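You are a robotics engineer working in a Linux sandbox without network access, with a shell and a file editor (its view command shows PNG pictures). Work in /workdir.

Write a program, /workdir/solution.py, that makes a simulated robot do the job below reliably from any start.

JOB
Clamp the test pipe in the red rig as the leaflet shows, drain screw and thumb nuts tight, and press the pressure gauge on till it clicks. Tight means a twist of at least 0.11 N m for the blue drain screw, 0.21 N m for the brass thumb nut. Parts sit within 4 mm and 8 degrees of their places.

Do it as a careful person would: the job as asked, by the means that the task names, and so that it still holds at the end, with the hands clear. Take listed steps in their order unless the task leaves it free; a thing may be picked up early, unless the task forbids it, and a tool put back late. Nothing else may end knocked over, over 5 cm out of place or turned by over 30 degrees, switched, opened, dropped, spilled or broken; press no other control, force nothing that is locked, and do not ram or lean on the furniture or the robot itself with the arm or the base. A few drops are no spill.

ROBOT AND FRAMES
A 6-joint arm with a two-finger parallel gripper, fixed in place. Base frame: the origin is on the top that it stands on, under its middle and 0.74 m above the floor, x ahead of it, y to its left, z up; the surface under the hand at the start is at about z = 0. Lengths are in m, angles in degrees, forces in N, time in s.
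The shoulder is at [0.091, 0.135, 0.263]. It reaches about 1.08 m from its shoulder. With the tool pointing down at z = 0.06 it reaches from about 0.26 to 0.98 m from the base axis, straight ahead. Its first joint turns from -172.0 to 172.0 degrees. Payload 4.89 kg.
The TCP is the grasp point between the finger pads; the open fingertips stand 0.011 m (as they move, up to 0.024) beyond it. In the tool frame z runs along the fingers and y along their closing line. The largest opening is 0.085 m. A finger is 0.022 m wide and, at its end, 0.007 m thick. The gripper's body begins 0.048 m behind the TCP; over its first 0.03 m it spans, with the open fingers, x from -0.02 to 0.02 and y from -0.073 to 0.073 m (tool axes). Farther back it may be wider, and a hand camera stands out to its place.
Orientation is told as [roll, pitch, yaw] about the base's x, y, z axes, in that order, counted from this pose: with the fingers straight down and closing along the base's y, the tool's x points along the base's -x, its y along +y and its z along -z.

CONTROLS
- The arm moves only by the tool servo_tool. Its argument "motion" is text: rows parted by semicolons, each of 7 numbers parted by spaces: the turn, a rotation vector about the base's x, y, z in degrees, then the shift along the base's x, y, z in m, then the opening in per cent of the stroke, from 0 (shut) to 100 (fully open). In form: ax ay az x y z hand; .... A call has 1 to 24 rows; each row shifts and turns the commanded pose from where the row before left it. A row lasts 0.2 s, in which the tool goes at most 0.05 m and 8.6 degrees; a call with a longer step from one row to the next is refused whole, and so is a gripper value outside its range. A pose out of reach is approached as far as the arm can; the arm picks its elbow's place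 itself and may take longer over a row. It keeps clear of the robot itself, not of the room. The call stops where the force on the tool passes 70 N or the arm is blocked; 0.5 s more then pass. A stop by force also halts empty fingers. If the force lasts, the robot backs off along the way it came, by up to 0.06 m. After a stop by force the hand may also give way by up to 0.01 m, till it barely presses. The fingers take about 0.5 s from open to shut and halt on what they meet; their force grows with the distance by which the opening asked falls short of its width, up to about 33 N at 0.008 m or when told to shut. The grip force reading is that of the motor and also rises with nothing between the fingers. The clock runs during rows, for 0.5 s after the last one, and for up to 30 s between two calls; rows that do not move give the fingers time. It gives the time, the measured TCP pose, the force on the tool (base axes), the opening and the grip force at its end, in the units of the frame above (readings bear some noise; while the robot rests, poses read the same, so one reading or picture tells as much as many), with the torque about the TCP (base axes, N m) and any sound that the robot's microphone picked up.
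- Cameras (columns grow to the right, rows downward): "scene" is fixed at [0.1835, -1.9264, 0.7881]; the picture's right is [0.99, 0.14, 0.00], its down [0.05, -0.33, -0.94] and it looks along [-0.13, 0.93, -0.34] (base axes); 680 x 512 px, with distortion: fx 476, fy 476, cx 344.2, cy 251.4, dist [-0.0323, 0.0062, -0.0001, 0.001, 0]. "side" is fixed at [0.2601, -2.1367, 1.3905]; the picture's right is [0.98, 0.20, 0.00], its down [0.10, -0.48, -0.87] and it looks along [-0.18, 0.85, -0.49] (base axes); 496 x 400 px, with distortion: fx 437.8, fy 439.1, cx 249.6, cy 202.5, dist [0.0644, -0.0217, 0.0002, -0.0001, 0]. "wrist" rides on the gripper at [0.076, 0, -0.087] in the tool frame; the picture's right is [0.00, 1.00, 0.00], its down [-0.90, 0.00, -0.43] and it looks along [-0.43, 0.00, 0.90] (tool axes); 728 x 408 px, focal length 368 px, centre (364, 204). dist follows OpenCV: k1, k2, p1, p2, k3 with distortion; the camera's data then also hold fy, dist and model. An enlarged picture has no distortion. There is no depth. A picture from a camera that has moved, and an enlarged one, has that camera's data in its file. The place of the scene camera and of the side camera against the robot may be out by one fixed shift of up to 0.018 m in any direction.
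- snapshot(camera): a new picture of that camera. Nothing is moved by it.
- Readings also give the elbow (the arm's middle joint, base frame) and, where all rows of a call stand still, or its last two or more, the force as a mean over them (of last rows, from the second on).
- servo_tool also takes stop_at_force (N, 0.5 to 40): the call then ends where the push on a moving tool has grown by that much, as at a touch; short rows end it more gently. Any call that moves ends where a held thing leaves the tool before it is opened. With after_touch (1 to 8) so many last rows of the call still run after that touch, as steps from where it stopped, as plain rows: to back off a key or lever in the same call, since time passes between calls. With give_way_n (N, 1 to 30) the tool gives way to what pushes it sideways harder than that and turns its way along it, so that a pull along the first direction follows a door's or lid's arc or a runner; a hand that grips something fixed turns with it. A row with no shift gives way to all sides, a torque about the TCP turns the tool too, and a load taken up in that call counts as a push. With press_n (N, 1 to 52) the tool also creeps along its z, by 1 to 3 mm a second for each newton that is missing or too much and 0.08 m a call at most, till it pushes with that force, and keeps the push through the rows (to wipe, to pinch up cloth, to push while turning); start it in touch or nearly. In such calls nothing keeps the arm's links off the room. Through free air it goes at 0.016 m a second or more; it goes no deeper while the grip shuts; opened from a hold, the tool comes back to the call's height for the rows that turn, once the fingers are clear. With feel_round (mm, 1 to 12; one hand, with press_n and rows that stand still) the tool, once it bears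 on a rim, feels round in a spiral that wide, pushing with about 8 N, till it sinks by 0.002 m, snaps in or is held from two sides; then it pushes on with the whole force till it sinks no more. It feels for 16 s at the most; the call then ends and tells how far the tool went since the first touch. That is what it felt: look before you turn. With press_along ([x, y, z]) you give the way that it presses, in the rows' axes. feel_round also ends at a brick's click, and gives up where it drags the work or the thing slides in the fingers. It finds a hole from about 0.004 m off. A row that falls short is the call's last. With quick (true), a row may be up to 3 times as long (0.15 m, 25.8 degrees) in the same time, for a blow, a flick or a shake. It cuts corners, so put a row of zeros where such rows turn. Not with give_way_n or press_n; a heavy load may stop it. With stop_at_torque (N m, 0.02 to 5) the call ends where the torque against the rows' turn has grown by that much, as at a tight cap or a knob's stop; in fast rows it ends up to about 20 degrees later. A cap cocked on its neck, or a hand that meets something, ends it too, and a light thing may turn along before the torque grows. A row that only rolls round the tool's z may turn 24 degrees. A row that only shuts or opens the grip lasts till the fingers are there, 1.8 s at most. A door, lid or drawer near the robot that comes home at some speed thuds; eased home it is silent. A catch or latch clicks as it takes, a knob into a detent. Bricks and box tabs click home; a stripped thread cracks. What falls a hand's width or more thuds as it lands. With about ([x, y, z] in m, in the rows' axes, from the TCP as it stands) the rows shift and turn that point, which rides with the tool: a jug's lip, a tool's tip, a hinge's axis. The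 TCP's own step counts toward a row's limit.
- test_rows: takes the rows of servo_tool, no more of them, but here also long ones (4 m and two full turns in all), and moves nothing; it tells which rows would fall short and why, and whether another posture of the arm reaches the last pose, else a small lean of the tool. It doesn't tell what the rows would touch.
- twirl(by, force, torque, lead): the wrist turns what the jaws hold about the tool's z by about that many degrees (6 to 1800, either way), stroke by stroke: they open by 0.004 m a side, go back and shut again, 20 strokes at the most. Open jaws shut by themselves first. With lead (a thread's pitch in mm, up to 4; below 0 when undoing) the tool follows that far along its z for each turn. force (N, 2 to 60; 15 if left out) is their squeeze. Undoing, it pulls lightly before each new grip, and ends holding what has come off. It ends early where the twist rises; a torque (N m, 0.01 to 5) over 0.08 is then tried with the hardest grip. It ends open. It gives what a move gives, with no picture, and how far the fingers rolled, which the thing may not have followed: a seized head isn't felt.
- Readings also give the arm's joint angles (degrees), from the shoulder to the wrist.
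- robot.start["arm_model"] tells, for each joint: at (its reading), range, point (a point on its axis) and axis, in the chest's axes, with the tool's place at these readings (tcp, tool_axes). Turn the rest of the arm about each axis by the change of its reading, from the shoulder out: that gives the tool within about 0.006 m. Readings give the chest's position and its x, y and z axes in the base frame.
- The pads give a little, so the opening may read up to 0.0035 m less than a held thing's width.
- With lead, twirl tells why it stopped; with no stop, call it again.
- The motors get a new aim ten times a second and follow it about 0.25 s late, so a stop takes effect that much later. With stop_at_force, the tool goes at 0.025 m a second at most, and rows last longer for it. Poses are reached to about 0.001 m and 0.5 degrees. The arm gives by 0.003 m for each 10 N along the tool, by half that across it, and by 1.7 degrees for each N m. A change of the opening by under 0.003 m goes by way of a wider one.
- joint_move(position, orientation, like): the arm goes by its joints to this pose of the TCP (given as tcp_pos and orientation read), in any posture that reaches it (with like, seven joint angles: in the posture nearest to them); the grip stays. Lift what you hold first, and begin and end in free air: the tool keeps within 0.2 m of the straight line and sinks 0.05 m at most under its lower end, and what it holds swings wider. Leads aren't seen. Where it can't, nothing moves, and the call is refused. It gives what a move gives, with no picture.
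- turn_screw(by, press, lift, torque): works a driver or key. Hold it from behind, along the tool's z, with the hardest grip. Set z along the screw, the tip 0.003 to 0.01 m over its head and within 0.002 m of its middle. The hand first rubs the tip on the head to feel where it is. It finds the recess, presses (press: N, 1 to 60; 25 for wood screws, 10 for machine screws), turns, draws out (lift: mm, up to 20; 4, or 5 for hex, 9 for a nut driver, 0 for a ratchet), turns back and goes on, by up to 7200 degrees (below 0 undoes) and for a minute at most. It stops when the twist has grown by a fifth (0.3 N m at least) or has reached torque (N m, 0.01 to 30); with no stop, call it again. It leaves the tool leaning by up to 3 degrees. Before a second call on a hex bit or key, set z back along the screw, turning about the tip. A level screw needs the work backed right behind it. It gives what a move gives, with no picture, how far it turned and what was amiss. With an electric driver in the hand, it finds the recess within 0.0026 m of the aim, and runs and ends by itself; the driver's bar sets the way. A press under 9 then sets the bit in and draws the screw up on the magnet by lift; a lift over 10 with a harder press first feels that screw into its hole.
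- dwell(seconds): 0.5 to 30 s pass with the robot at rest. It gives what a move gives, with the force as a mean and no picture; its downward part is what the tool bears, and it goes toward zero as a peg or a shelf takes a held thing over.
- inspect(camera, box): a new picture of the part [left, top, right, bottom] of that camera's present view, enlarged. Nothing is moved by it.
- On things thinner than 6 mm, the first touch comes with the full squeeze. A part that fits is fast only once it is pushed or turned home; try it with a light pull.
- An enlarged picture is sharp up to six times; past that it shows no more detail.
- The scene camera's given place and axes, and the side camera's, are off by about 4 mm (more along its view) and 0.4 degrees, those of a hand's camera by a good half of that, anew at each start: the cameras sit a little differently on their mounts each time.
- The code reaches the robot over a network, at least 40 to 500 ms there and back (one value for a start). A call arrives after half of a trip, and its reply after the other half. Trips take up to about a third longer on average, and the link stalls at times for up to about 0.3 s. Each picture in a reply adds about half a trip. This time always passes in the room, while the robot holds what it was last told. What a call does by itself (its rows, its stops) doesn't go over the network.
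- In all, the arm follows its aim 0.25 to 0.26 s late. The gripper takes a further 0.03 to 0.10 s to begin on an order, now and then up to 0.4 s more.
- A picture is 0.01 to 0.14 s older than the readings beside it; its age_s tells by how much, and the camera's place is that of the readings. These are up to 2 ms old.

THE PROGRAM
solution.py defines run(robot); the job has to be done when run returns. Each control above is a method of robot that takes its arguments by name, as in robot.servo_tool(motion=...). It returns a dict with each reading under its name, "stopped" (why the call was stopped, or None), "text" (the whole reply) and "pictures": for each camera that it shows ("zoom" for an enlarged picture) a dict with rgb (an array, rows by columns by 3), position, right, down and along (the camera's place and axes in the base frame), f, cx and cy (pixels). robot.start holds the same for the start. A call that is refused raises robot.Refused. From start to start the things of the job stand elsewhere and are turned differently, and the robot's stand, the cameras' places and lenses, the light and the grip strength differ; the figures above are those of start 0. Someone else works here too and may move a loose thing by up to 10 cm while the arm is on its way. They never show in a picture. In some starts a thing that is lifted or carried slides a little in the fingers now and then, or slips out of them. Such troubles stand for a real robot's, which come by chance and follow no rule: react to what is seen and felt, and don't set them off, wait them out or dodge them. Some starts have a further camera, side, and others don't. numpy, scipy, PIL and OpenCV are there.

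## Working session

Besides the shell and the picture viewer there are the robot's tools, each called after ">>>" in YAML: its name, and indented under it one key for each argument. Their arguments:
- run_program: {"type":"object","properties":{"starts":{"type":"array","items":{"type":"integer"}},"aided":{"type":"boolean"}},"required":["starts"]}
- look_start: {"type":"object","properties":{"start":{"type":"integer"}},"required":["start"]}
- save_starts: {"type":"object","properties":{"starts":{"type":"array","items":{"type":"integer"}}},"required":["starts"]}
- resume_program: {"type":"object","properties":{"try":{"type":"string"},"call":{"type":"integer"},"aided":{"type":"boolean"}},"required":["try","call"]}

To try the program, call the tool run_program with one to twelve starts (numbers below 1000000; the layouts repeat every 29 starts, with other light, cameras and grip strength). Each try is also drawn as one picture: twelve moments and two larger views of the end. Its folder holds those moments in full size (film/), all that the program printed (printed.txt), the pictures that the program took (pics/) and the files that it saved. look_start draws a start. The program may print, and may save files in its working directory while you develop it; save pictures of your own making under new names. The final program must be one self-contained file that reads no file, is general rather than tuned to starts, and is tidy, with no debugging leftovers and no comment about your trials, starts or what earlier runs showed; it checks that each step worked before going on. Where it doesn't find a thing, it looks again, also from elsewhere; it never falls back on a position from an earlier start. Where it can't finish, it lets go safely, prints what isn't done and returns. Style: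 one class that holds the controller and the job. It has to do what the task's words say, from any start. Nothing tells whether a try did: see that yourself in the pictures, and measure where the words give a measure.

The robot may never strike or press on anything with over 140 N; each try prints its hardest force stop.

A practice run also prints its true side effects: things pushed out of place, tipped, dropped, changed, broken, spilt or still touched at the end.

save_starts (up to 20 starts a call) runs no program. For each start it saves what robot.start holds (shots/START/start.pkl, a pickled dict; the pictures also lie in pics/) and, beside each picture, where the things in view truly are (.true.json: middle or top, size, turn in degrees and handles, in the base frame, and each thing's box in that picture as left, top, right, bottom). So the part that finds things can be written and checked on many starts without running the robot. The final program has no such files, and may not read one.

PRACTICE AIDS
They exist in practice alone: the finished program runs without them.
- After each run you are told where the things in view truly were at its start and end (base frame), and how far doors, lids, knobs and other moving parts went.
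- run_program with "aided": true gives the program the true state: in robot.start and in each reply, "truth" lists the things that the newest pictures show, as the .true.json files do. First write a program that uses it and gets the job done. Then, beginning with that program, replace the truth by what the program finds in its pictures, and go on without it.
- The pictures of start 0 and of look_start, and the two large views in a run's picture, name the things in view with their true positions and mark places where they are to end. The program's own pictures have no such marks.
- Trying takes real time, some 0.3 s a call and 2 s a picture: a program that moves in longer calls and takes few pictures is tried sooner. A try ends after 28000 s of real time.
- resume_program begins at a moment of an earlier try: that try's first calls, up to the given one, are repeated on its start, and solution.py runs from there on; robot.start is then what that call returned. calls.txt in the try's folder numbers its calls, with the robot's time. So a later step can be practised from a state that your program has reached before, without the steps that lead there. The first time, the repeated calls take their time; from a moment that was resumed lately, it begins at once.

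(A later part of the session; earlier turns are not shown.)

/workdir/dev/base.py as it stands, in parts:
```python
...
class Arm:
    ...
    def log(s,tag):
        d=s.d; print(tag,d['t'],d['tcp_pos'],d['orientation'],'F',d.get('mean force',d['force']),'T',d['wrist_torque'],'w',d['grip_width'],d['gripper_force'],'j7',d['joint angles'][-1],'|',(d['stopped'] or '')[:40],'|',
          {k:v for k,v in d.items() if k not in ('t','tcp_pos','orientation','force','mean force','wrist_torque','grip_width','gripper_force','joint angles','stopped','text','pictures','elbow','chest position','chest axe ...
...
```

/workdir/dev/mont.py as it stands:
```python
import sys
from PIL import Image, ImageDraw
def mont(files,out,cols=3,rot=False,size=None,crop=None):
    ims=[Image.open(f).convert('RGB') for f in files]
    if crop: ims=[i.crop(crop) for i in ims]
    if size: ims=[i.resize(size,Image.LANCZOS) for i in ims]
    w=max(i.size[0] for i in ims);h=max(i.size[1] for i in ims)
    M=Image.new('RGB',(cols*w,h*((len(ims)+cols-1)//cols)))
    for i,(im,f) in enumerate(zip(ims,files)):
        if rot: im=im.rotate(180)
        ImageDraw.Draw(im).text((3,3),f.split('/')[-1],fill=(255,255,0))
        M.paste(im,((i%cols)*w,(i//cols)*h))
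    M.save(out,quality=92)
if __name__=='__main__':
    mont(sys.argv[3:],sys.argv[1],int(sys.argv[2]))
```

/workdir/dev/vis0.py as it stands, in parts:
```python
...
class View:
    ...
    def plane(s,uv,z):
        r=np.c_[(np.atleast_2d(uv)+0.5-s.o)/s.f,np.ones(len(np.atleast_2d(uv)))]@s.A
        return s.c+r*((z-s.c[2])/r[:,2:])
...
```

```bash
cd /workdir; cat > dev/t1.py <<'E'
import sys; sys.path.insert(0,'dev')
from vis0 import *
import json
for s in range(29):
    d=pickle.load(open(f'shots/{s}/start.pkl','rb'))
    out=[]
    for cam,P in d['pictures'].items():
        v=View(P); r,g,b=np.moveaxis(v.img,2,0)
        m=((r>1.6*g)&(r>1.6*b)&(g-b<0.15*r)&(r>45)).astype('u1')
        m=cv2.morphologyEx(m,cv2.MORPH_CLOSE,np.ones((3,3),'u1'))
        for c in cv2.findContours(m,cv2.RETR_EXTERNAL,cv2.CHAIN_APPROX_NONE)[0]:
            if len(c)<12: continue
            X=v.plane(cv2.convexHull(c)[:,0].astype(float),0.015)
            if ((X-v.c)@v.A[2]).min()<0: continue
            A=cv2.contourArea(X[:,:2].astype('f4')); cen=X.mean(0)
            if 0.008<A<0.06 and np.hypot(*cen[:2])<1.1: out.append((cam,np.round(cen[:2],2).tolist(),round(A,3)))
    z=set()
    for f in glob.glob(f'shots/{s}/pics/*.true.json'):
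        for t in json.load(open(f))['things']: z.add(t['foot_top_z'][0])
    print(s,out,sorted(z))
E
python3 dev/t1.py; python3 dev/mont.py view/a.jpg 3 runs/013_start3/{seal,pipe,plug,bar,washer}_h.png runs/010_start3/screw_h.png runs/013_start3/{seal,pipe,plug,bar,washer}_g.png runs/010_start3/screw_g.png; python3 -c "
from PIL import Image
im=Image.open('/workdir/view/a.jpg'); im.resize((im.size[0]*3//4,im.size[1]*3//4)).save('/workdir/view/a.jpg',quality=92)"
```

```text
0 [('scene', [0.45, -0.45], 0.025), ('scene', [0.8, -0.33], 0.012), ('wrist', [0.47, -0.38], 0.011), ('side', [0.45, -0.44], 0.024)] [0.0]
1 [('scene', [0.37, -0.49], 0.024), ('wrist', [0.35, -0.46], 0.018)] [0.0, 0.004]
2 [('scene', [0.37, -0.41], 0.024), ('side', [0.38, -0.42], 0.025)] [0.0]
3 [('scene', [0.55, -0.32], 0.026), ('scene', [0.62, -0.04], 0.008), ('wrist', [0.54, -0.28], 0.014), ('side', [0.56, -0.33], 0.023)] [0.0]
4 [('scene', [0.55, -0.34], 0.023), ('wrist', [0.55, -0.3], 0.025), ('side', [0.55, -0.31], 0.024)] [0.0, 0.006]
5 [('scene', [0.37, -0.56], 0.022), ('wrist', [0.36, -0.56], 0.025), ('side', [0.37, -0.58], 0.021)] [0.0]
6 [('scene', [0.38, -0.49], 0.023), ('side', [0.38, -0.53], 0.022)] [0.0]
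7 [('scene', [0.37, -0.5], 0.025), ('wrist', [0.37, -0.49], 0.025), ('side', [0.36, -0.54], 0.02)] [0.0]
8 [('scene', [0.42, 0.33], 0.025), ('wrist', [0.4, 0.3], 0.025), ('side', [0.44, 0.31], 0.022)] [0.0]
9 [('scene', [0.57, -0.23], 0.023), ('wrist', [0.52, -0.22], 0.016), ('side', [0.56, -0.24], 0.026)] [0.0]
10 [('scene', [0.56, -0.23], 0.027), ('wrist', [0.57, -0.26], 0.021), ('side', [0.58, -0.29], 0.009)] [0.0]
11 [('scene', [0.38, -0.45], 0.025), ('wrist', [0.37, -0.42], 0.025), ('side', [0.38, -0.44], 0.023)] [0.0]
12 [('scene', [0.31, -0.5], 0.028), ('side', [0.33, -0.51], 0.026)] [0.0]
13 [('scene', [0.54, -0.24], 0.022), ('wrist', [0.54, -0.24], 0.025), ('side', [0.55, -0.25], 0.019)] [0.0]
14 [('scene', [0.33, -0.37], 0.025), ('wrist', [0.4, -0.43], 0.009), ('side', [0.34, -0.41], 0.026)] [0.0, 0.007]
15 [('scene', [0.47, -0.39], 0.023), ('wrist', [0.49, -0.37], 0.022), ('side', [0.51, -0.4], 0.024)] [0.0]
16 [('scene', [0.84, 0.15], 0.011), ('scene', [0.7, -0.15], 0.027), ('wrist', [0.66, -0.13], 0.023), ('side', [0.7, -0.17], 0.022)] [0.0]
17 [('scene', [0.33, -0.48], 0.027), ('scene', [0.02, -0.43], 0.009), ('wrist', [0.33, -0.51], 0.024), ('side', [0.36, -0.42], 0.014)] [0.0]
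18 [('scene', [0.45, -0.48], 0.022), ('wrist', [0.4, -0.45], 0.024), ('side', [0.44, -0.48], 0.022)] [0.0, 0.012]
19 [('scene', [0.61, -0.35], 0.023), ('wrist', [0.95, -0.22], 0.009), ('wrist', [0.64, -0.31], 0.025), ('side', [0.64, -0.35], 0.025)] [0.0]
20 [('scene', [0.46, 0.29], 0.024), ('wrist', [0.44, 0.27], 0.025), ('side', [0.49, 0.26], 0.024)] [0.0]
21 [('scene', [0.38, -0.49], 0.023), ('wrist', [0.35, -0.47], 0.025), ('side', [0.39, -0.51], 0.023)] [0.0]
22 [('scene', [0.53, -0.33], 0.023), ('side', [0.55, -0.34], 0.025)] [0.0]
23 [('scene', [0.53, -0.4], 0.022), ('wrist', [0.5, -0.4], 0.026), ('side', [0.54, -0.43], 0.023)] [0.0]
24 [('scene', [0.34, -0.46], 0.025), ('wrist', [0.61, -0.29], 0.008), ('wrist', [0.36, -0.45], 0.025), ('side', [0.34, -0.49], 0.024)] [0.0]
25 [('scene', [0.56, -0.08], 0.024), ('wrist', [0.77, 0.21], 0.009), ('wrist', [0.61, -0.08], 0.019), ('side', [0.58, -0.09], 0.025)] [0.0]
26 [('scene', [0.4, -0.59], 0.025), ('wrist', [0.37, -0.55], 0.026), ('side', [0.4, -0.6], 0.021)] [0.0]
27 [('scene', [0.57, -0.4], 0.025), ('side', [0.58, -0.39], 0.024)] [0.0]
28 [('scene', [0.39, -0.56], 0.023), ('wrist', [0.41, -0.55], 0.021), ('side', [0.38, -0.56], 0.025)] [0.0]
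```

View /workdir/view/a.jpg

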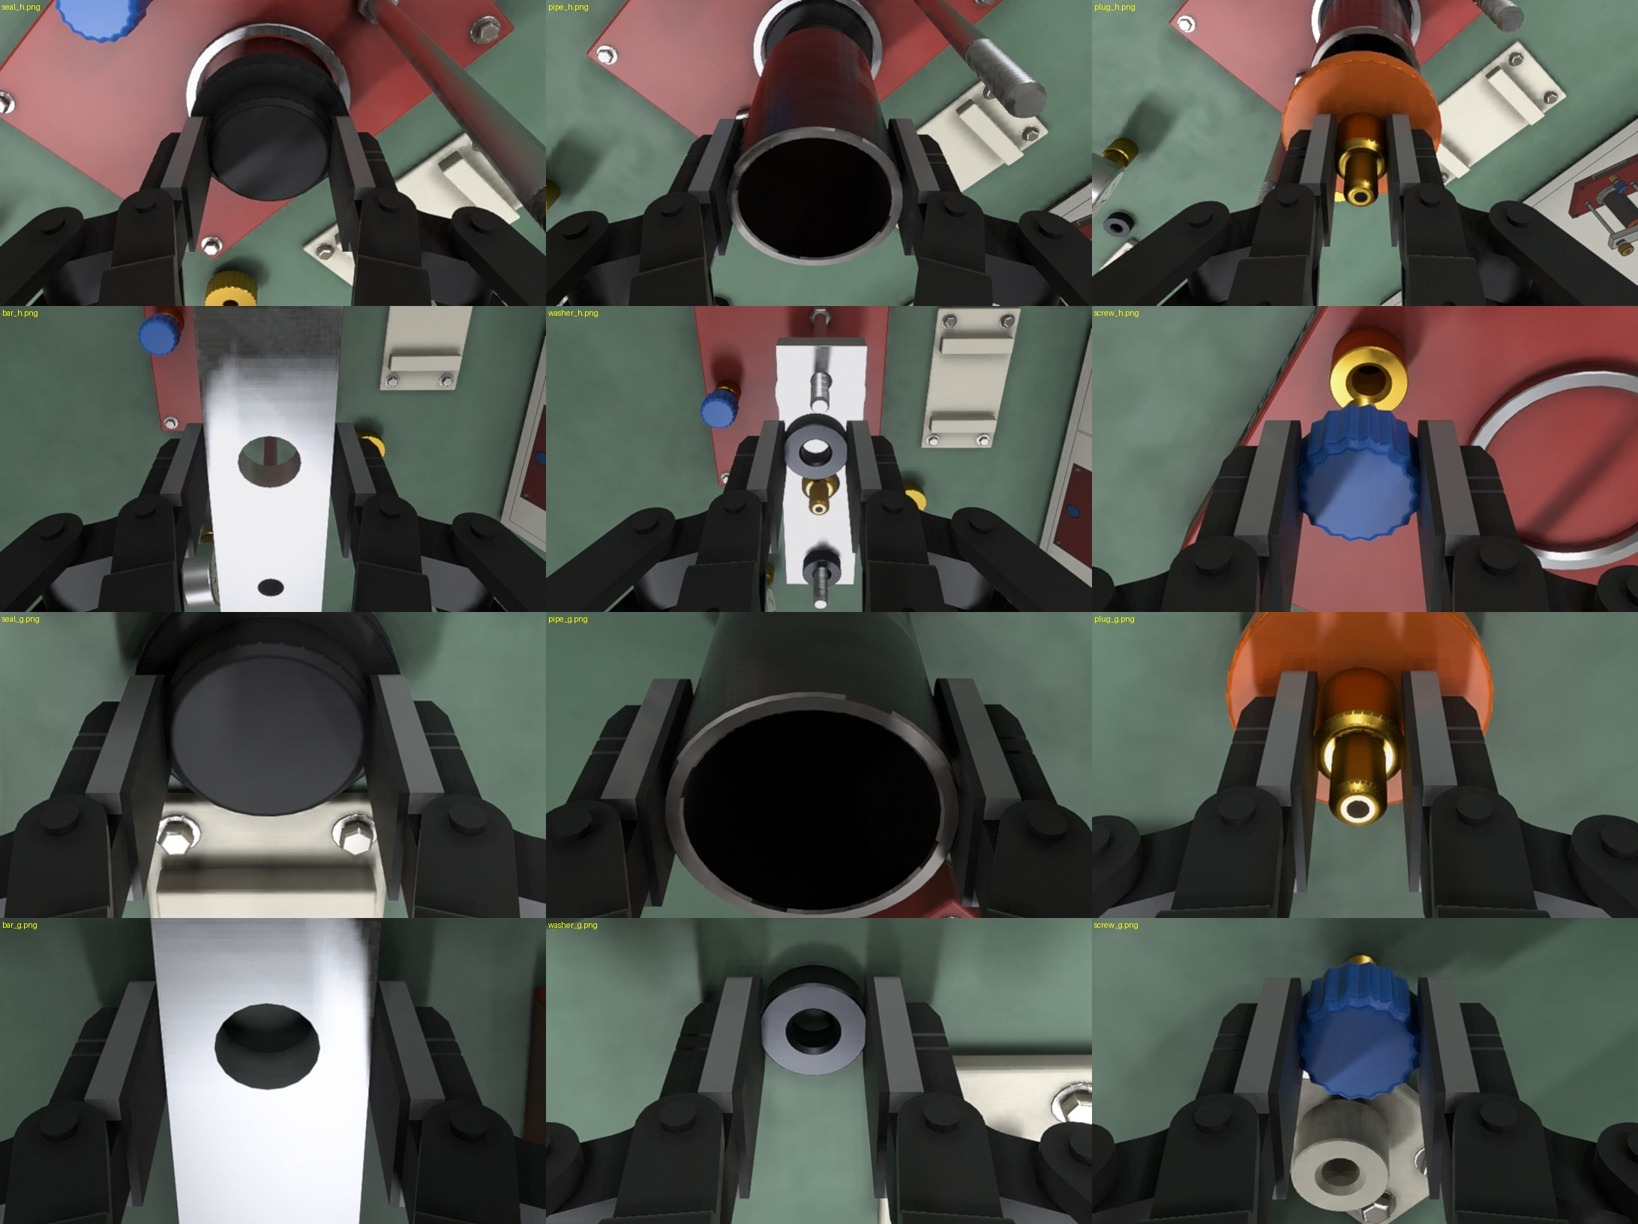

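```bash
cd /workdir; ls runs/013_start3/pics | head -20; cat runs/013_start3/pics/$(ls runs/013_start3/pics | grep zoom.json | head -1); echo; cat shots/3/pics/000_wrist.json; echo; df -h . | tail -1; head -c 1500 runs/013_start3/calls.txt; python3 - <<'E'
import pickle
d=pickle.load(open('/workdir/runs/013_start3/bar_h.pkl','rb'))
print({k:v for k,v in d['pic'].items() if k!='rgb'}); print(d['reply'])
d=pickle.load(open('/workdir/shots/3/start.pkl','rb')); print(d['arm_model'])
E
```

```text
168_zoom.json
168_zoom.png
173_zoom.json
173_zoom.png
180_scene.json
180_scene.png
183_zoom.json
183_zoom.png
185_scene.json
185_scene.png
193_zoom.json
193_zoom.png
199_zoom.json
199_zoom.png
202_scene.json
202_scene.png
205_zoom.json
205_zoom.png
207_scene.json
207_scene.png
{"position": [0.3551, -0.1957, 0.1193], "right": [-0.0016, 1.0, 0.0042], "down": [0.9012, -0.0004, 0.4333], "along": [0.4333, 0.0046, -0.9013], "f": 892.7, "cx": 364.0, "cy": 9.9, "age_s": 0.053}
{"position": [0.3924, 0.1267, 0.4614], "right": [0.0001, 1.0, -0.0011], "down": [0.902, 0.0004, 0.4317], "along": [0.4317, -0.0011, -0.902], "f": 367.9, "cx": 364.0, "cy": 204.0, "age_s": 0.039}
/dev/vda        252G  1.7G   80G   3% /
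1 2.5 s servo_tool
2 4.6 s servo_tool
3 5.8 s servo_tool
4 7.9 s servo_tool
5 9.8 s servo_tool
6 10.8 s servo_tool
7 11.9 s servo_tool
8 12.9 s servo_tool
9 13.9 s servo_tool
10 15.6 s servo_tool
11 16.0 s inspect
12 18.4 s servo_tool
13 18.8 s snapshot
14 21.5 s servo_tool
15 23.4 s servo_tool
16 23.7 s inspect
17 25.1 s servo_tool
18 26.2 s servo_tool
19 27.2 s servo_tool
20 29.2 s servo_tool
21 29.6 s snapshot
22 31.1 s servo_tool
23 32.5 s servo_tool
24 33.8 s servo_tool
25 35.2 s servo_tool
26 36.5 s servo_tool
27 36.9 s snapshot
28 63.7 s twirl
29 67.2 s servo_tool
30 69.7 s servo_tool
31 73.5 s servo_tool
32 75.9 s servo_tool
33 79.6 s servo_tool
34 82.1 s servo_tool
35 85.8 s servo_tool
36 88.4 s servo_tool
37 92.1 s servo_tool
38 94.5 s servo_tool
39 98.2 s servo_tool
40 100.3 s servo_tool
41 101.7 s dwell
42 102.0 s snapshot
43 104.0 s servo_tool
44 105.9 s servo_tool
45 107.7 s servo_tool
46 109.6 s servo_tool
47 111.5 s servo_tool
48 113.3 s servo_tool
49 115.2 s servo_tool
50 117.1 s servo_tool
51 117.4 s snapshot
52 119.2 s servo_tool
53 120.3 s servo_tool
54 122.5 s servo_tool
55 123.6 s servo_tool
56 124.7 s servo_tool
57 125.7 s servo_tool
58 126.8 s servo_tool
59 129.8 s servo_tool
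60 131.7 s servo_tool
61 135.1 s servo_tool
62 136.9 s servo_tool
63 140.1 s servo_tool
64 141.9 s servo_tool
65 145.1 s servo_tool
66 146.9 s servo_tool
67 149.9 s servo_tool
68 151.8 s servo_tool
69 155.1 s servo_tool
70 156.7 s servo_tool
71 158.1 s dwell
72 159.5 s dwell
73 16{'position': array([ 0.4409, -0.31  ,  0.2836]), 'right': array([1.5e-03, 1.0e+00, 5.0e-04]), 'down': array([ 0.9019, -0.0017,  0.432 ]), 'along': array([ 4.320e-01, -1.000e-04, -9.019e-01]), 'f': 535.6, 'cx': 364.0, 'cy': 111.0, 'age_s': 0.026}
{'stopped': None, 'text': '1.46 times; it has an f, cx and cy of its own', '1.46 times; it has an f, cx and cy of its own': '', 'truth': [{'name': 'black seal', 'centre': [0.519, -0.31, 0.026], 'size': [0.056, 0.056, 0.02], 'yaw': -65.0, 'tilt': 0, 'foot_top_z': [0.016, 0.036]}, {'name': 'test pipe', 'centre': [0.52, -0.311, 0.064], 'size': [0.048, 0.048, 0.08], 'yaw': -66.0, 'tilt': 0, 'foot_top_z': [0.024, 0.104]}, {'name': 'orange plug', 'centre': [0.519, -0.31, 0.118], 'size': [0.056, 0.056, 0.052], 'yaw': -62.0, 'tilt': 0, 'foot_top_z': [0.092, 0.144]}, {'name': 'clamp bar', 'centre': [0.517, -0.309, 0.178], 'size': [0.15, 0.04, 0.012], 'yaw': 180.0, 'tilt': 0, 'foot_top_z': [0.172, 0.184]}, {'name': 'black washer', 'centre': [0.741, -0.209, 0.004], 'size': [0.022, 0.022, 0.008], 'yaw': -132.0, 'tilt': 0, 'foot_top_z': [0.0, 0.008]}, {'name': 'black washer', 'centre': [0.799, -0.33, 0.004], 'size': [0.022, 0.022, 0.008], 'yaw': -102.0, 'tilt': 0, 'foot_top_z': [0.0, 0.008]}, {'name': 'blue drain screw', 'centre': [0.52, -0.38, 0.036], 'size': [0.025, 0.025, 0.033], 'yaw': 111.0, 'tilt': 0, 'foot_top_z': [0.019, 0.052]}, {'name': 'brass thumb nut', 'centre': [0.629, -0.232, 0.008], 'size': [0.03, 0.03, 0.016], 'yaw': -2.0, 'tilt': 0, 'foot_top_z': [0.0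, 0.016]}, {'name': 'brass thumb nut', 'centre': [0.855, -0.214, 0.008], 'size': [0.03, 0.03, 0.016], 'yaw': 29.0, 'tilt': 0, 'foot_top_z': [0.0, 0.016]}, {'name': 'pressure gauge', 'centre': [0.728, -0.367, 0.039], 'size': [0.05, 0.024, 0.077], 'yaw': -171.0, 'tilt': 0, 'foot_top_z': [0.0, 0.077]}, {'name': 'leaflet', 'centre': [0.501, -0.014, 0.133], 'size': [0.42, 0.193, 0.265], 'yaw': 3.0, 'tilt': 0, 'foot_top_z': [0.0, 0.265]}]}
{'at': [-0.93, -10.91, 0.0, 110.22, 99.29, 90.02, -0.91], 'range': [[-170.0, 170.0], [-95.0, 112.0], [0.0, 0.0], [2.0, 164.0], [-66.0, 273.0], [-170.0, 170.0], [-175.0, 175.0]], 'point': [[0.06, 0.0, 0.0], [0.0622, 0.138, 0.0], [0.0622, 0.138, 0.0], [-0.0203, 0.0083, 0.4174], [0.3665, 0.002, 0.354], [0.3685, 0.129, 0.354], [0.4685, 0.1273, 0.2539]], 'axis': [[0.0, 0.0, 1.0], [0.0163, 0.9999, 0.0], [0.0, 0.0, 0.0], [0.0163, 0.9999, 0.0], [-0.0163, -0.9999, 0.0], [-0.9999, 0.0163, 0.0002], [-0.0002, -0.0003, -1.0]], 'slides': [False, False, False, False, False, False, False], 'tcp': [0.4685, 0.1273, 0.1119], 'tool_axes': [[-1.0, 0.0003, 0.0002], [0.0003, 1.0, -0.0003], [-0.0002, -0.0003, -1.0]]}
```

```bash
cd /workdir; cat > solution.py <<'E'
import numpy as np, cv2, pickle
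from types import SimpleNamespace as NS
from scipy.spatial.transform import Rotation as Rot
FLIP=np.diag([-1.,1.,-1.]); UP=np.array([0,0,1.])
CAM=np.array([0.076,0,-0.087]); ALONG=np.array([-0.432,0,0.902])
def unit(v): return v/np.linalg.norm(v)
def Rof(o): return Rot.from_euler('xyz',o,degrees=True).as_matrix()@FLIP
def wristaxis(p,z):
    W=np.array(p)-0.242*z; x,y=W[0]-0.06,W[1]
    j1=np.arctan2(y,x)-np.arcsin(0.134/np.hypot(x,y))
    return unit(np.cross(z,[-np.sin(j1),np.cos(j1),0]))
def roll_of(p,R):
    z=R[:,2]; u=wristaxis(p,z); return np.degrees(np.arctan2(-R[:,0]@np.cross(z,u),-R[:,0]@u))
def from_roll(p,z,r):
    u=wristaxis(p,z); r=np.radians(r); x=-(u*np.cos(r)+np.cross(z,u)*np.sin(r)); return np.column_stack([x,np.cross(z,x),z])
def plane(P,uv,z):
    A=np.array([P['right'],P['down'],P['along']]); r=np.c_[(uv+0.5-[P['cx'],P['cy']])/P['f'],np.ones(len(uv))]@A
    t=(z-P['position'][2])/r[:,2:]; return P['position']+r*t,t.min()>0
def reds(P):
    r,g,b=np.moveaxis(cv2.GaussianBlur(P['rgb'].astype('f4'),(0,0),0.8),2,0)
    m=((r>1.6*g)&(r>1.6*b)&(g-b<0.15*r)&(r>45)).astype('u1'); m=cv2.morphologyEx(m,cv2.MORPH_CLOSE,np.ones((3,3),'u1')); out=[]
    for c in cv2.findContours(m,cv2.RETR_EXTERNAL,cv2.CHAIN_APPROX_NONE)[0]:
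        if len(c)<12: continue
        X,ok=plane(P,cv2.convexHull(c)[:,0].astype(float),0.015); A=cv2.contourArea(X[:,:2].astype('f4')); rect=cv2.minAreaRect(X[:,:2].astype('f4'))
        if ok and 0.008<A<0.06 and np.hypot(*rect[0])<1.1: out.append((abs(A-0.0245),rect))
    return sorted(out,key=lambda o:o[0])
class A:
    def __init__(s,r): s.r=r; s.take(r.start); s.log=[]
    def take(s,d): s.d=d; s.p=np.array(d['tcp_pos']); s.R=Rof(d['orientation']); return d
    def go(s,p,R,hand=100):
        p=np.array(p,float); r0,r1=roll_of(s.p,s.R),roll_of(p,R); n=max(1,int(np.ceil(np.linalg.norm(p-s.p)/0.048)))
        lim=23 if s.R[:,2]@R[:,2]>np.cos(np.radians(0.7)) and not getattr(s,'slow',0) else 8.4
        while True:
            rows=[];pp,RR=s.p,s.R;ok=True
            for t in np.arange(1,n+1)/n:
                q=s.p+(p-s.p)*t; Q=from_roll(q,unit(s.R[:,2]*(1-t)+R[:,2]*t),r0+(r1-r0)*t)
                rv=Rot.from_matrix(Q@RR.T).as_rotvec(degrees=True); ok&=np.linalg.norm(rv)<lim
                rows.append(' '.join('%.6f'%v for v in [*rv,*(q-pp),hand])); pp,RR=q,Q
            if ok: break
            n+=1
        try:
            for i in range(0,len(rows),24):
                d=s.take(s.r.servo_tool(motion=';'.join(rows[i:i+24])))
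                if d['stopped']: print('STOP',d['text'])
        except s.r.Refused as e:
            print('refused',e,rows[0]); s.slow=1; s.go(p,R,hand); s.slow=0; return
        print('go',d['t'],n,'err',np.round((s.p-p)*1e3,1),np.round(Rot.from_matrix(s.R@R.T).as_rotvec(degrees=True),1))
    def snap(s,tag):
        d=s.r.snapshot(camera='wrist'); P=d['pictures']['wrist']
        s.log.append(dict(tag=tag,pic=P,p=s.p,R=s.R,w=s.d['grip_width'],truth=d.get('truth'))); return P
    def above(s,xy,h,roll):
        z=-UP; c=np.array([*xy,h])
        for _ in range(4):
            R=from_roll(c,z,roll); x=unit(R[:,0]*[1,1,0]); z=-UP*0.902-x*0.432
        R=from_roll(c,z,roll); s.go(c-R@CAM,R)
def run(robot):
    a=A(robot); truth=robot.start['truth']
    c=np.array(reds(robot.start['pictures']['scene'])[0][1][0])
    a.go([*a.p[:2],max(a.p[2],0.36)],a.R)
    a.above(c,0.48,0); P=a.snap('find'); rect=reds(P)[0][1]; c=np.array(rect[0]); yaw=np.radians(rect[2]+(0 if rect[1][0]>rect[1][1] else 90))
    ex=np.array([np.cos(yaw),np.sin(yaw)]); ex*=np.sign(ex@c)
    a.above(c-0.2*ex,0.45,0); a.snap('near')
    for roll in (-135,-45,45,135):
        p=np.array([*c,0.25]); a.go(p,from_roll(p,-UP,roll)); a.snap('spin')
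    a.go([*c,0.33],from_roll([*c,0.33],-UP,0)); a.above(c+0.2*ex,0.45,0); a.snap('far')
    T=[t for t in truth if t['name']!='leaflet']; T.sort(key=lambda t:np.array(t['centre'][:2])@-ex)
    rng=np.random.default_rng(int(abs(c[0])*1e5)); seen=set()
    for t in T:
        if t['name'] in seen and rng.random()<0.5: continue
        seen.add(t['name']); p=np.array([*t['centre'][:2],0.24]); r=np.hypot(p[0]-0.06,p[1])
        if r<0.33: continue
        if r>0.89: p[:2]=np.array([0.06,0])+(p[:2]-[0.06,0])*0.89/r; roll=0
        else: roll=rng.uniform(-100,100)
        a.go(p,from_roll(p,-UP,roll),rng.choice([45,70,100])); a.snap('hover '+t['name'])
    for L in a.log: L['pic']=dict(L['pic'],rgb=cv2.imencode('.png',L['pic']['rgb'])[1])
    pickle.dump(dict(log=a.log,truth=truth),open('views.pkl','wb'))
E
```

```text
(no output)
```

>>> run_program:
  starts: [0,1,2,4]
  aided: true

```text
start 0: the program crashed; ended at 6 s after 3 calls; force stops 0; side effects: none; picture: runs/015_start0/film.png
truly, at the start (base frame, m): black seal middle [0.482, -0.085, 0.01], turned 178.0 degrees; test pipe middle [0.278, -0.362, 0.04], turned 131.0 degrees; orange plug middle [0.398, -0.292, 0.026], turned -21.0 degrees; clamp bar middle [0.635, -0.387, 0.013], turned 168.0 degrees; black washer middle [0.485, -0.25, 0.004], turned -61.0 degrees; black washer middle [0.502, -0.174, 0.004], turned -147.0 degrees; blue drain screw middle [0.229, -0.3, 0.017], turned -132.0 degrees; brass thumb nut middle [0.768, -0.567, 0.008], turned -175.0 degrees; brass thumb nut middle [0.529, -0.561, 0.008], turned -74.0 degrees; pressure gauge middle [0.679, -0.514, 0.039], turned 79.0 degrees
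truly, at the end (base frame, m): black seal middle [0.482, -0.085, 0.01], turned 178.0 degrees; test pipe middle [0.278, -0.362, 0.04], turned 131.0 degrees; orange plug middle [0.398, -0.292, 0.026], turned -21.0 degrees; clamp bar middle [0.635, -0.387, 0.013], turned 168.0 degrees; black washer middle [0.485, -0.25, 0.004], turned -61.0 degrees; blue drain screw middle [0.229, -0.3, 0.017], turned -132.0 degrees; brass thumb nut middle [0.768, -0.567, 0.008], turned -175.0 degrees; brass thumb nut middle [0.529, -0.561, 0.008], turned -74.0 degrees; pressure gauge middle [0.679, -0.514, 0.039], turned 79.0 degrees
go 0.9 1 err [ 0.  -0.1  0. ] [0. 0. 0.]
go 5.0 13 err [-0.6 -1.9 -1. ] [-0.1  0.  -0.2]
Traceback (most recent call last):
  File "solution.py", line 60, in run
    a.above(c,0.48,0); P=a.snap('find'); rect=reds(P)[0][1]; c=np.array(rect[0]); yaw=np.radians(rect[2]+(0 if rect[1][0]>rect[1][1] else 90))
                                              ~~~~~~~^^^
IndexError: list index out of range

start 1: the program crashed; ended at 4 s after 3 calls; force stops 0; side effects: none; picture: runs/015_start1/film.png
truly, at the start (base frame, m): black seal middle [0.505, -0.531, 0.01], turned 86.0 degrees; test pipe middle [0.203, -0.365, 0.04], turned 78.0 degrees; orange plug middle [0.114, -0.306, 0.026], turned 93.0 degrees; clamp bar middle [0.551, -0.414, 0.012], turned 152.0 degrees; black washer middle [0.627, -0.576, 0.004], turned -73.0 degrees; black washer middle [0.443, -0.264, 0.004], turned -41.0 degrees; blue drain screw middle [0.296, -0.371, 0.017], turned 80.0 degrees; brass thumb nut middle [0.268, -0.575, 0.008], turned -20.0 degrees; brass thumb nut middle [0.286, -0.728, 0.008], turned -127.0 degrees; pressure gauge middle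 [0.411, -0.371, 0.043], turned -120.0 degrees; leaflet middle [0.595, -0.218, 0.133], turned -44.0 degrees
truly, at the end (base frame, m): black seal middle [0.505, -0.531, 0.01], turned 86.0 degrees; test pipe middle [0.203, -0.365, 0.04], turned 78.0 degrees; orange plug middle [0.114, -0.306, 0.026], turned 93.0 degrees; clamp bar middle [0.551, -0.414, 0.012], turned 152.0 degrees; black washer middle [0.627, -0.576, 0.004], turned -73.0 degrees; black washer middle [0.443, -0.264, 0.004], turned -41.0 degrees; blue drain screw middle [0.296, -0.371, 0.017], turned 80.0 degrees; brass thumb nut middle [0.268, -0.575, 0.008], turned -20.0 degrees; brass thumb nut middle [0.286, -0.728, 0.008], turned -127.0 degrees; pressure gauge middle [0.411, -0.371, 0.043], turned -120.0 degrees
go 0.8 1 err [-0.1 -0.1  0. ] [0. 0. 0.]
go 3.6 10 err [ 0.2 -0.6 -0.2] [-0.1 -0.1  0. ]
Traceback (most recent call last):
  File "solution.py", line 60, in run
    a.above(c,0.48,0); P=a.snap('find'); rect=reds(P)[0][1]; c=np.array(rect[0]); yaw=np.radians(rect[2]+(0 if rect[1][0]>rect[1][1] else 90))
                                              ~~~~~~~^^^
IndexError: list index out of range

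start 2: the program crashed; ended at 5 s after 3 calls; force stops 0; side effects: none; picture: runs/015_start2/film.png
truly, at the start (base frame, m): black seal middle [0.196, -0.476, 0.01], turned 8.0 degrees; test pipe middle [0.24, -0.285, 0.04], turned -25.0 degrees; orange plug middle [0.354, -0.19, 0.026], turned 101.0 degrees; clamp bar middle [0.482, -0.386, 0.015], turned -53.0 degrees; black washer middle [0.42, -0.584, 0.004], turned 112.0 degrees; black washer middle [0.257, -0.384, 0.004], turned -147.0 degrees; blue drain screw middle [0.311, -0.307, 0.017], turned 20.0 degrees; brass thumb nut middle [0.564, -0.428, 0.008], turned 117.0 degrees; brass thumb nut middle [0.383, -0.278, 0.008], turned -24.0 degrees; pressure gauge middle [0.294, -0.538, 0.039], turned -156.0 degrees; leaflet middle [0.602, -0.198, 0.133], turned -50.0 degrees
truly, at the end (base frame, m): black seal middle [0.196, -0.476, 0.01], turned 8.0 degrees; test pipe middle [0.24, -0.285, 0.04], turned -25.0 degrees; orange plug middle [0.354, -0.19, 0.026], turned 101.0 degrees; clamp bar middle [0.482, -0.386, 0.015], turned -53.0 degrees; black washer middle [0.42, -0.584, 0.004], turned 112.0 degrees; black washer middle [0.257, -0.384, 0.004], turned -147.0 degrees; blue drain screw middle [0.311, -0.307, 0.017], turned 20.0 degrees; brass thumb nut middle [0.564, -0.428, 0.008], turned 117.0 degrees; brass thumb nut middle [0.383, -0.278, 0.008], turned -24.0 degrees; pressure gauge middle [0.294, -0.538, 0.039], turned -156.0 degrees
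go 0.9 1 err [ 0.  -0.1  0. ] [0. 0. 0.]
go 4.7 11 err [2.1 0.8 0.2] [-0.  -0.2  0.1]
Traceback (most recent call last):
  File "solution.py", line 60, in run
    a.above(c,0.48,0); P=a.snap('find'); rect=reds(P)[0][1]; c=np.array(rect[0]); yaw=np.radians(rect[2]+(0 if rect[1][0]>rect[1][1] else 90))
                                              ~~~~~~~^^^
IndexError: list index out of range

start 4: the program crashed; ended at 3 s after 3 calls; force stops 0; side effects: none; picture: runs/015_start4/film.png
truly, at the start (base frame, m): black seal middle [0.36, -0.279, 0.01], turned 19.0 degrees; test pipe middle [0.57, -0.08, 0.04], turned 41.0 degrees; orange plug middle [0.436, -0.188, 0.026], turned 136.0 degrees; clamp bar middle [0.778, -0.361, 0.011], turned 44.0 degrees; black washer middle [0.698, -0.311, 0.004], turned 19.0 degrees; blue drain screw middle [0.411, -0.083, 0.023], turned 114.0 degrees; brass thumb nut middle [0.713, -0.475, 0.008], turned -176.0 degrees; brass thumb nut middle [0.806, -0.583, 0.008], turned 101.0 degrees; pressure gauge middle [0.444, -0.511, 0.039], turned 59.0 degrees
truly, at the end (base frame, m): black seal middle [0.36, -0.279, 0.01], turned 19.0 degrees; test pipe middle [0.57, -0.08, 0.04], turned 41.0 degrees; orange plug middle [0.436, -0.188, 0.026], turned 136.0 degrees; clamp bar middle [0.778, -0.361, 0.011], turned 44.0 degrees; black washer middle [0.698, -0.311, 0.004], turned 19.0 degrees; blue drain screw middle [0.411, -0.083, 0.023], turned 114.0 degrees; brass thumb nut middle [0.713, -0.475, 0.008], turned -176.0 degrees; brass thumb nut middle [0.806, -0.583, 0.008], turned 101.0 degrees; pressure gauge middle [0.444, -0.511, 0.039], turned 59.0 degrees
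go 0.9 1 err [-1.3 -1.4 -0.2] [0. 0. 0.]
go 3.0 7 err [1.9 0.  1.9] [ 0.1  0.1 -0.2]
Traceback (most recent call last):
  File "solution.py", line 60, in run
    a.above(c,0.48,0); P=a.snap('find'); rect=reds(P)[0][1]; c=np.array(rect[0]); yaw=np.radians(rect[2]+(0 if rect[1][0]>rect[1][1] else 90))
                                              ~~~~~~~^^^
IndexError: list index out of range
```

```bash
cd /workdir; ls runs/015_start0/pics; python3 dev/mont.py view/a.jpg 2 runs/015_start*/pics/003_wrist.png; cat runs/015_start0/pics/003_wrist.json
```

```text
000_scene.json
000_scene.png
000_side.json
000_side.png
000_wrist.json
000_wrist.png
004_wrist.json
004_wrist.pngcat: runs/015_start0/pics/003_wrist.json: No such file or directory
```

View /workdir/view/a.jpg

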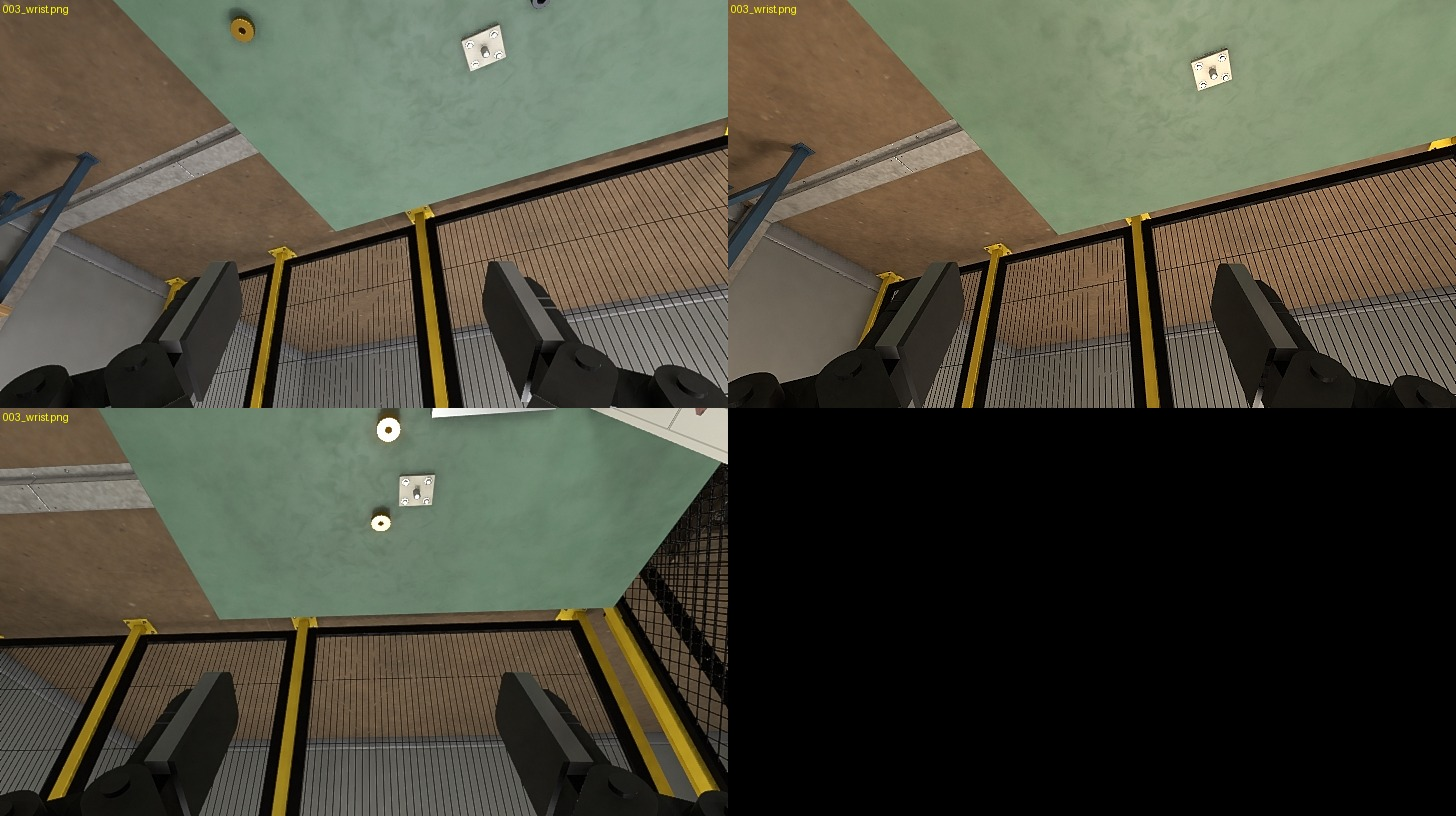

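```bash
cd /workdir; sed -i 's/z=-UP\*0.902-x\*0.432/z=-UP*0.902+x*0.432/' solution.py; sed -i 's/a.go(\[\*c,0.33\],from_roll(\[\*c,0.33\],-UP,0)); a.above(c+0.2\*ex,0.45,0); a.snap(.far.)/p=np.array([*(c+0.14*ex),0.32]); a.go(p,from_roll(p,-UP,0)); a.snap("far")/' solution.py; sed -i 's/^        print(.go.,.*$//' solution.py; grep -n far solution.py
```

```text
65:    p=np.array([*(c+0.14*ex),0.32]); a.go(p,from_roll(p,-UP,0)); a.snap("far")
```

>>> run_program:
  starts: [0,1,2,4]
  aided: true

```text
start 0: the program ran to its end; ended at 49 s after 38 calls; force stops 0; side effects: none; picture: runs/016_start0/film.png
truly, at the start (base frame, m): black seal middle [0.482, -0.085, 0.01], turned 178.0 degrees; test pipe middle [0.278, -0.362, 0.04], turned 131.0 degrees; orange plug middle [0.398, -0.292, 0.026], turned -21.0 degrees; clamp bar middle [0.635, -0.387, 0.013], turned 168.0 degrees; black washer middle [0.485, -0.25, 0.004], turned -61.0 degrees; black washer middle [0.502, -0.174, 0.004], turned -147.0 degrees; blue drain screw middle [0.229, -0.3, 0.017], turned -132.0 degrees; brass thumb nut middle [0.768, -0.567, 0.008], turned -175.0 degrees; brass thumb nut middle [0.529, -0.561, 0.008], turned -74.0 degrees; pressure gauge middle [0.679, -0.514, 0.039], turned 79.0 degrees
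truly, at the end (base frame, m): black seal middle [0.482, -0.085, 0.01], turned 178.0 degrees; test pipe middle [0.278, -0.362, 0.04], turned 131.0 degrees; orange plug middle [0.398, -0.292, 0.026], turned -21.0 degrees; clamp bar middle [0.635, -0.387, 0.013], turned 168.0 degrees; black washer middle [0.485, -0.25, 0.004], turned -61.0 degrees; black washer middle [0.502, -0.174, 0.004], turned -147.0 degrees; blue drain screw middle [0.229, -0.3, 0.017], turned -132.0 degrees; brass thumb nut middle [0.768, -0.567, 0.008], turned -175.0 degrees; brass thumb nut middle [0.529, -0.561, 0.008], turned -74.0 degrees; pressure gauge middle [0.679, -0.514, 0.039], turned 79.0 degrees
refused row 1 steps farther than a row can; nothing moved -0.053976 0.045135 19.876035 0.014107 -0.014180 0.010029 100.000000
refused row 1 steps farther than a row can; nothing moved 0.048366 0.036931 18.963246 -0.025700 0.013433 0.000133 100.000000
refused row 1 steps farther than a row can; nothing moved 0.083935 0.010856 -12.495160 -0.014400 0.042933 -0.000133 70.000000
refused row 1 steps farther than a row can; nothing moved -0.131786 -0.000790 -17.579887 -0.021725 -0.011000 0.000000 45.000000
refused row 1 steps farther than a row can; nothing moved 0.035638 -0.013686 20.786257 0.020900 0.023920 -0.000200 70.000000

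start 1: the program ran to its end; ended at 38 s after 36 calls; force stops 0; side effects: none; picture: runs/016_start1/film.png
truly, at the start (base frame, m): black seal middle [0.505, -0.531, 0.01], turned 86.0 degrees; test pipe middle [0.203, -0.365, 0.04], turned 78.0 degrees; orange plug middle [0.114, -0.306, 0.026], turned 93.0 degrees; clamp bar middle [0.551, -0.414, 0.012], turned 152.0 degrees; black washer middle [0.627, -0.576, 0.004], turned -73.0 degrees; black washer middle [0.443, -0.264, 0.004], turned -41.0 degrees; blue drain screw middle [0.296, -0.371, 0.017], turned 80.0 degrees; brass thumb nut middle [0.268, -0.575, 0.008], turned -20.0 degrees; brass thumb nut middle [0.286, -0.728, 0.008], turned -127.0 degrees; pressure gauge middle [0.411, -0.371, 0.043], turned -120.0 degrees; leaflet middle [0.595, -0.218, 0.133], turned -44.0 degrees
truly, at the end (base frame, m): black seal middle [0.505, -0.531, 0.01], turned 86.0 degrees; test pipe middle [0.203, -0.365, 0.04], turned 78.0 degrees; orange plug middle [0.114, -0.306, 0.026], turned 93.0 degrees; clamp bar middle [0.551, -0.414, 0.012], turned 152.0 degrees; black washer middle [0.627, -0.576, 0.004], turned -73.0 degrees; black washer middle [0.443, -0.264, 0.004], turned -41.0 degrees; blue drain screw middle [0.296, -0.371, 0.017], turned 80.0 degrees; brass thumb nut middle [0.268, -0.575, 0.008], turned -20.0 degrees; brass thumb nut middle [0.286, -0.728, 0.008], turned -127.0 degrees; pressure gauge middle [0.411, -0.371, 0.043], turned -120.0 degrees; leaflet middle [0.595, -0.218, 0.133], turned -44.0 degrees
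refused row 1 steps farther than a row can; nothing moved -0.095440 0.061045 20.312370 0.014085 -0.014141 0.010057 100.000000
refused row 1 steps farther than a row can; nothing moved -0.047385 0.022752 10.900103 0.036060 -0.003040 -0.016060 70.000000
refused row 1 steps farther than a row can; nothing moved 0.016440 -0.037833 -21.632589 -0.030625 0.011350 0.000100 100.000000
refused row 1 steps farther than a row can; nothing moved -0.059728 -0.025749 15.665002 -0.031300 -0.028100 0.000014 100.000000
refused row 1 steps farther than a row can; nothing moved -0.016033 0.023197 -15.740921 0.029589 0.035067 0.000067 100.000000
refused row 1 steps farther than a row can; nothing moved 0.144417 -0.016735 22.381314 -0.028380 0.008340 0.000020 70.000000
refused row 1 steps farther than a row can; nothing moved 0.029968 -0.067186 -11.393801 -0.046550 0.002450 -0.000100 70.000000

start 2: the program ran to its end; ended at 45 s after 39 calls; force stops 0; side effects: none; picture: runs/016_start2/film.png
truly, at the start (base frame, m): black seal middle [0.196, -0.476, 0.01], turned 8.0 degrees; test pipe middle [0.24, -0.285, 0.04], turned -25.0 degrees; orange plug middle [0.354, -0.19, 0.026], turned 101.0 degrees; clamp bar middle [0.482, -0.386, 0.015], turned -53.0 degrees; black washer middle [0.42, -0.584, 0.004], turned 112.0 degrees; black washer middle [0.257, -0.384, 0.004], turned -147.0 degrees; blue drain screw middle [0.311, -0.307, 0.017], turned 20.0 degrees; brass thumb nut middle [0.564, -0.428, 0.008], turned 117.0 degrees; brass thumb nut middle [0.383, -0.278, 0.008], turned -24.0 degrees; pressure gauge middle [0.294, -0.538, 0.039], turned -156.0 degrees; leaflet middle [0.602, -0.198, 0.133], turned -50.0 degrees
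truly, at the end (base frame, m): black seal middle [0.196, -0.476, 0.01], turned 8.0 degrees; test pipe middle [0.24, -0.285, 0.04], turned -25.0 degrees; orange plug middle [0.354, -0.19, 0.026], turned 101.0 degrees; clamp bar middle [0.482, -0.386, 0.015], turned -53.0 degrees; black washer middle [0.42, -0.584, 0.004], turned 112.0 degrees; black washer middle [0.257, -0.384, 0.004], turned -147.0 degrees; blue drain screw middle [0.311, -0.307, 0.017], turned 20.0 degrees; brass thumb nut middle [0.564, -0.428, 0.008], turned 117.0 degrees; brass thumb nut middle [0.383, -0.278, 0.008], turned -24.0 degrees; pressure gauge middle [0.294, -0.538, 0.039], turned -156.0 degrees; leaflet middle [0.602, -0.198, 0.133], turned -50.0 degrees
refused row 1 steps farther than a row can; nothing moved 0.049326 -0.051040 20.085359 0.014091 -0.014172 0.010171 100.000000
refused row 1 steps farther than a row can; nothing moved 0.033056 -0.124236 8.821124 -0.019200 -0.020833 -0.026933 100.000000
refused row 1 steps farther than a row can; nothing moved -0.053524 0.005987 15.889520 -0.040950 0.020550 -0.000250 100.000000
refused row 1 steps farther than a row can; nothing moved 0.000000 0.000000 -14.444735 -0.031333 -0.025300 0.000067 70.000000
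refused row 1 steps farther than a row can; nothing moved -0.090383 -0.081972 16.241511 -0.032633 0.020567 0.000233 45.000000
refused row 1 steps farther than a row can; nothing moved 0.102317 -0.046572 -9.458387 0.031150 0.033033 0.000033 45.000000

start 4: the program ran to its end; ended at 50 s after 42 calls; force stops 0; side effects: none; picture: runs/016_start4/film.png
truly, at the start (base frame, m): black seal middle [0.36, -0.279, 0.01], turned 19.0 degrees; test pipe middle [0.57, -0.08, 0.04], turned 41.0 degrees; orange plug middle [0.436, -0.188, 0.026], turned 136.0 degrees; clamp bar middle [0.778, -0.361, 0.011], turned 44.0 degrees; black washer middle [0.698, -0.311, 0.004], turned 19.0 degrees; blue drain screw middle [0.411, -0.083, 0.023], turned 114.0 degrees; brass thumb nut middle [0.713, -0.475, 0.008], turned -176.0 degrees; brass thumb nut middle [0.806, -0.583, 0.008], turned 101.0 degrees; pressure gauge middle [0.444, -0.511, 0.039], turned 59.0 degrees
truly, at the end (base frame, m): black seal middle [0.36, -0.279, 0.01], turned 19.0 degrees; test pipe middle [0.57, -0.08, 0.04], turned 41.0 degrees; orange plug middle [0.436, -0.188, 0.026], turned 136.0 degrees; clamp bar middle [0.778, -0.361, 0.011], turned 44.0 degrees; black washer middle [0.698, -0.311, 0.004], turned 19.0 degrees; blue drain screw middle [0.411, -0.083, 0.023], turned 114.0 degrees; brass thumb nut middle [0.713, -0.475, 0.008], turned -176.0 degrees; brass thumb nut middle [0.806, -0.583, 0.008], turned 101.0 degrees; pressure gauge middle [0.444, -0.511, 0.039], turned 59.0 degrees; leaflet middle [0.798, -0.079, 0.133], turned -45.0 degrees
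refused row 1 steps farther than a row can; nothing moved -0.054699 0.069889 22.576723 0.016572 -0.016688 0.011483 100.000000
refused row 1 steps farther than a row can; nothing moved 0.128209 0.153530 -19.078577 -0.023850 0.036350 -0.001600 45.000000
refused row 1 steps farther than a row can; nothing moved -0.006285 0.050904 17.322634 0.015800 0.029000 0.001075 100.000000
refused row 1 steps farther than a row can; nothing moved -0.005985 -0.149455 -20.195533 -0.013083 0.008283 0.000317 70.000000
refused row 1 steps farther than a row can; nothing moved -0.161763 0.099028 21.725228 -0.036386 -0.028714 -0.000257 45.000000
refused row 1 steps farther than a row can; nothing moved 0.081359 0.060462 -14.056160 0.012610 0.043280 0.000100 45.000000
refused row 1 steps farther than a row can; nothing moved -0.023915 -0.018490 16.470612 -0.029914 -0.028857 -0.000114 45.000000
refused row 1 steps farther than a row can; nothing moved 0.021676 -0.036119 -22.352216 0.019350 0.022875 0.000125 100.000000
refused row 1 steps farther than a row can; nothing moved 0.053705 -0.015361 14.766072 -0.008300 0.034600 -0.000533 100.000000
```

```bash
cd /workdir; sed -i "s/lim=23 if .*/lim=8.4/; s/print('refused',e,rows\[0\]); //" solution.py
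```

```text
(no output)
```

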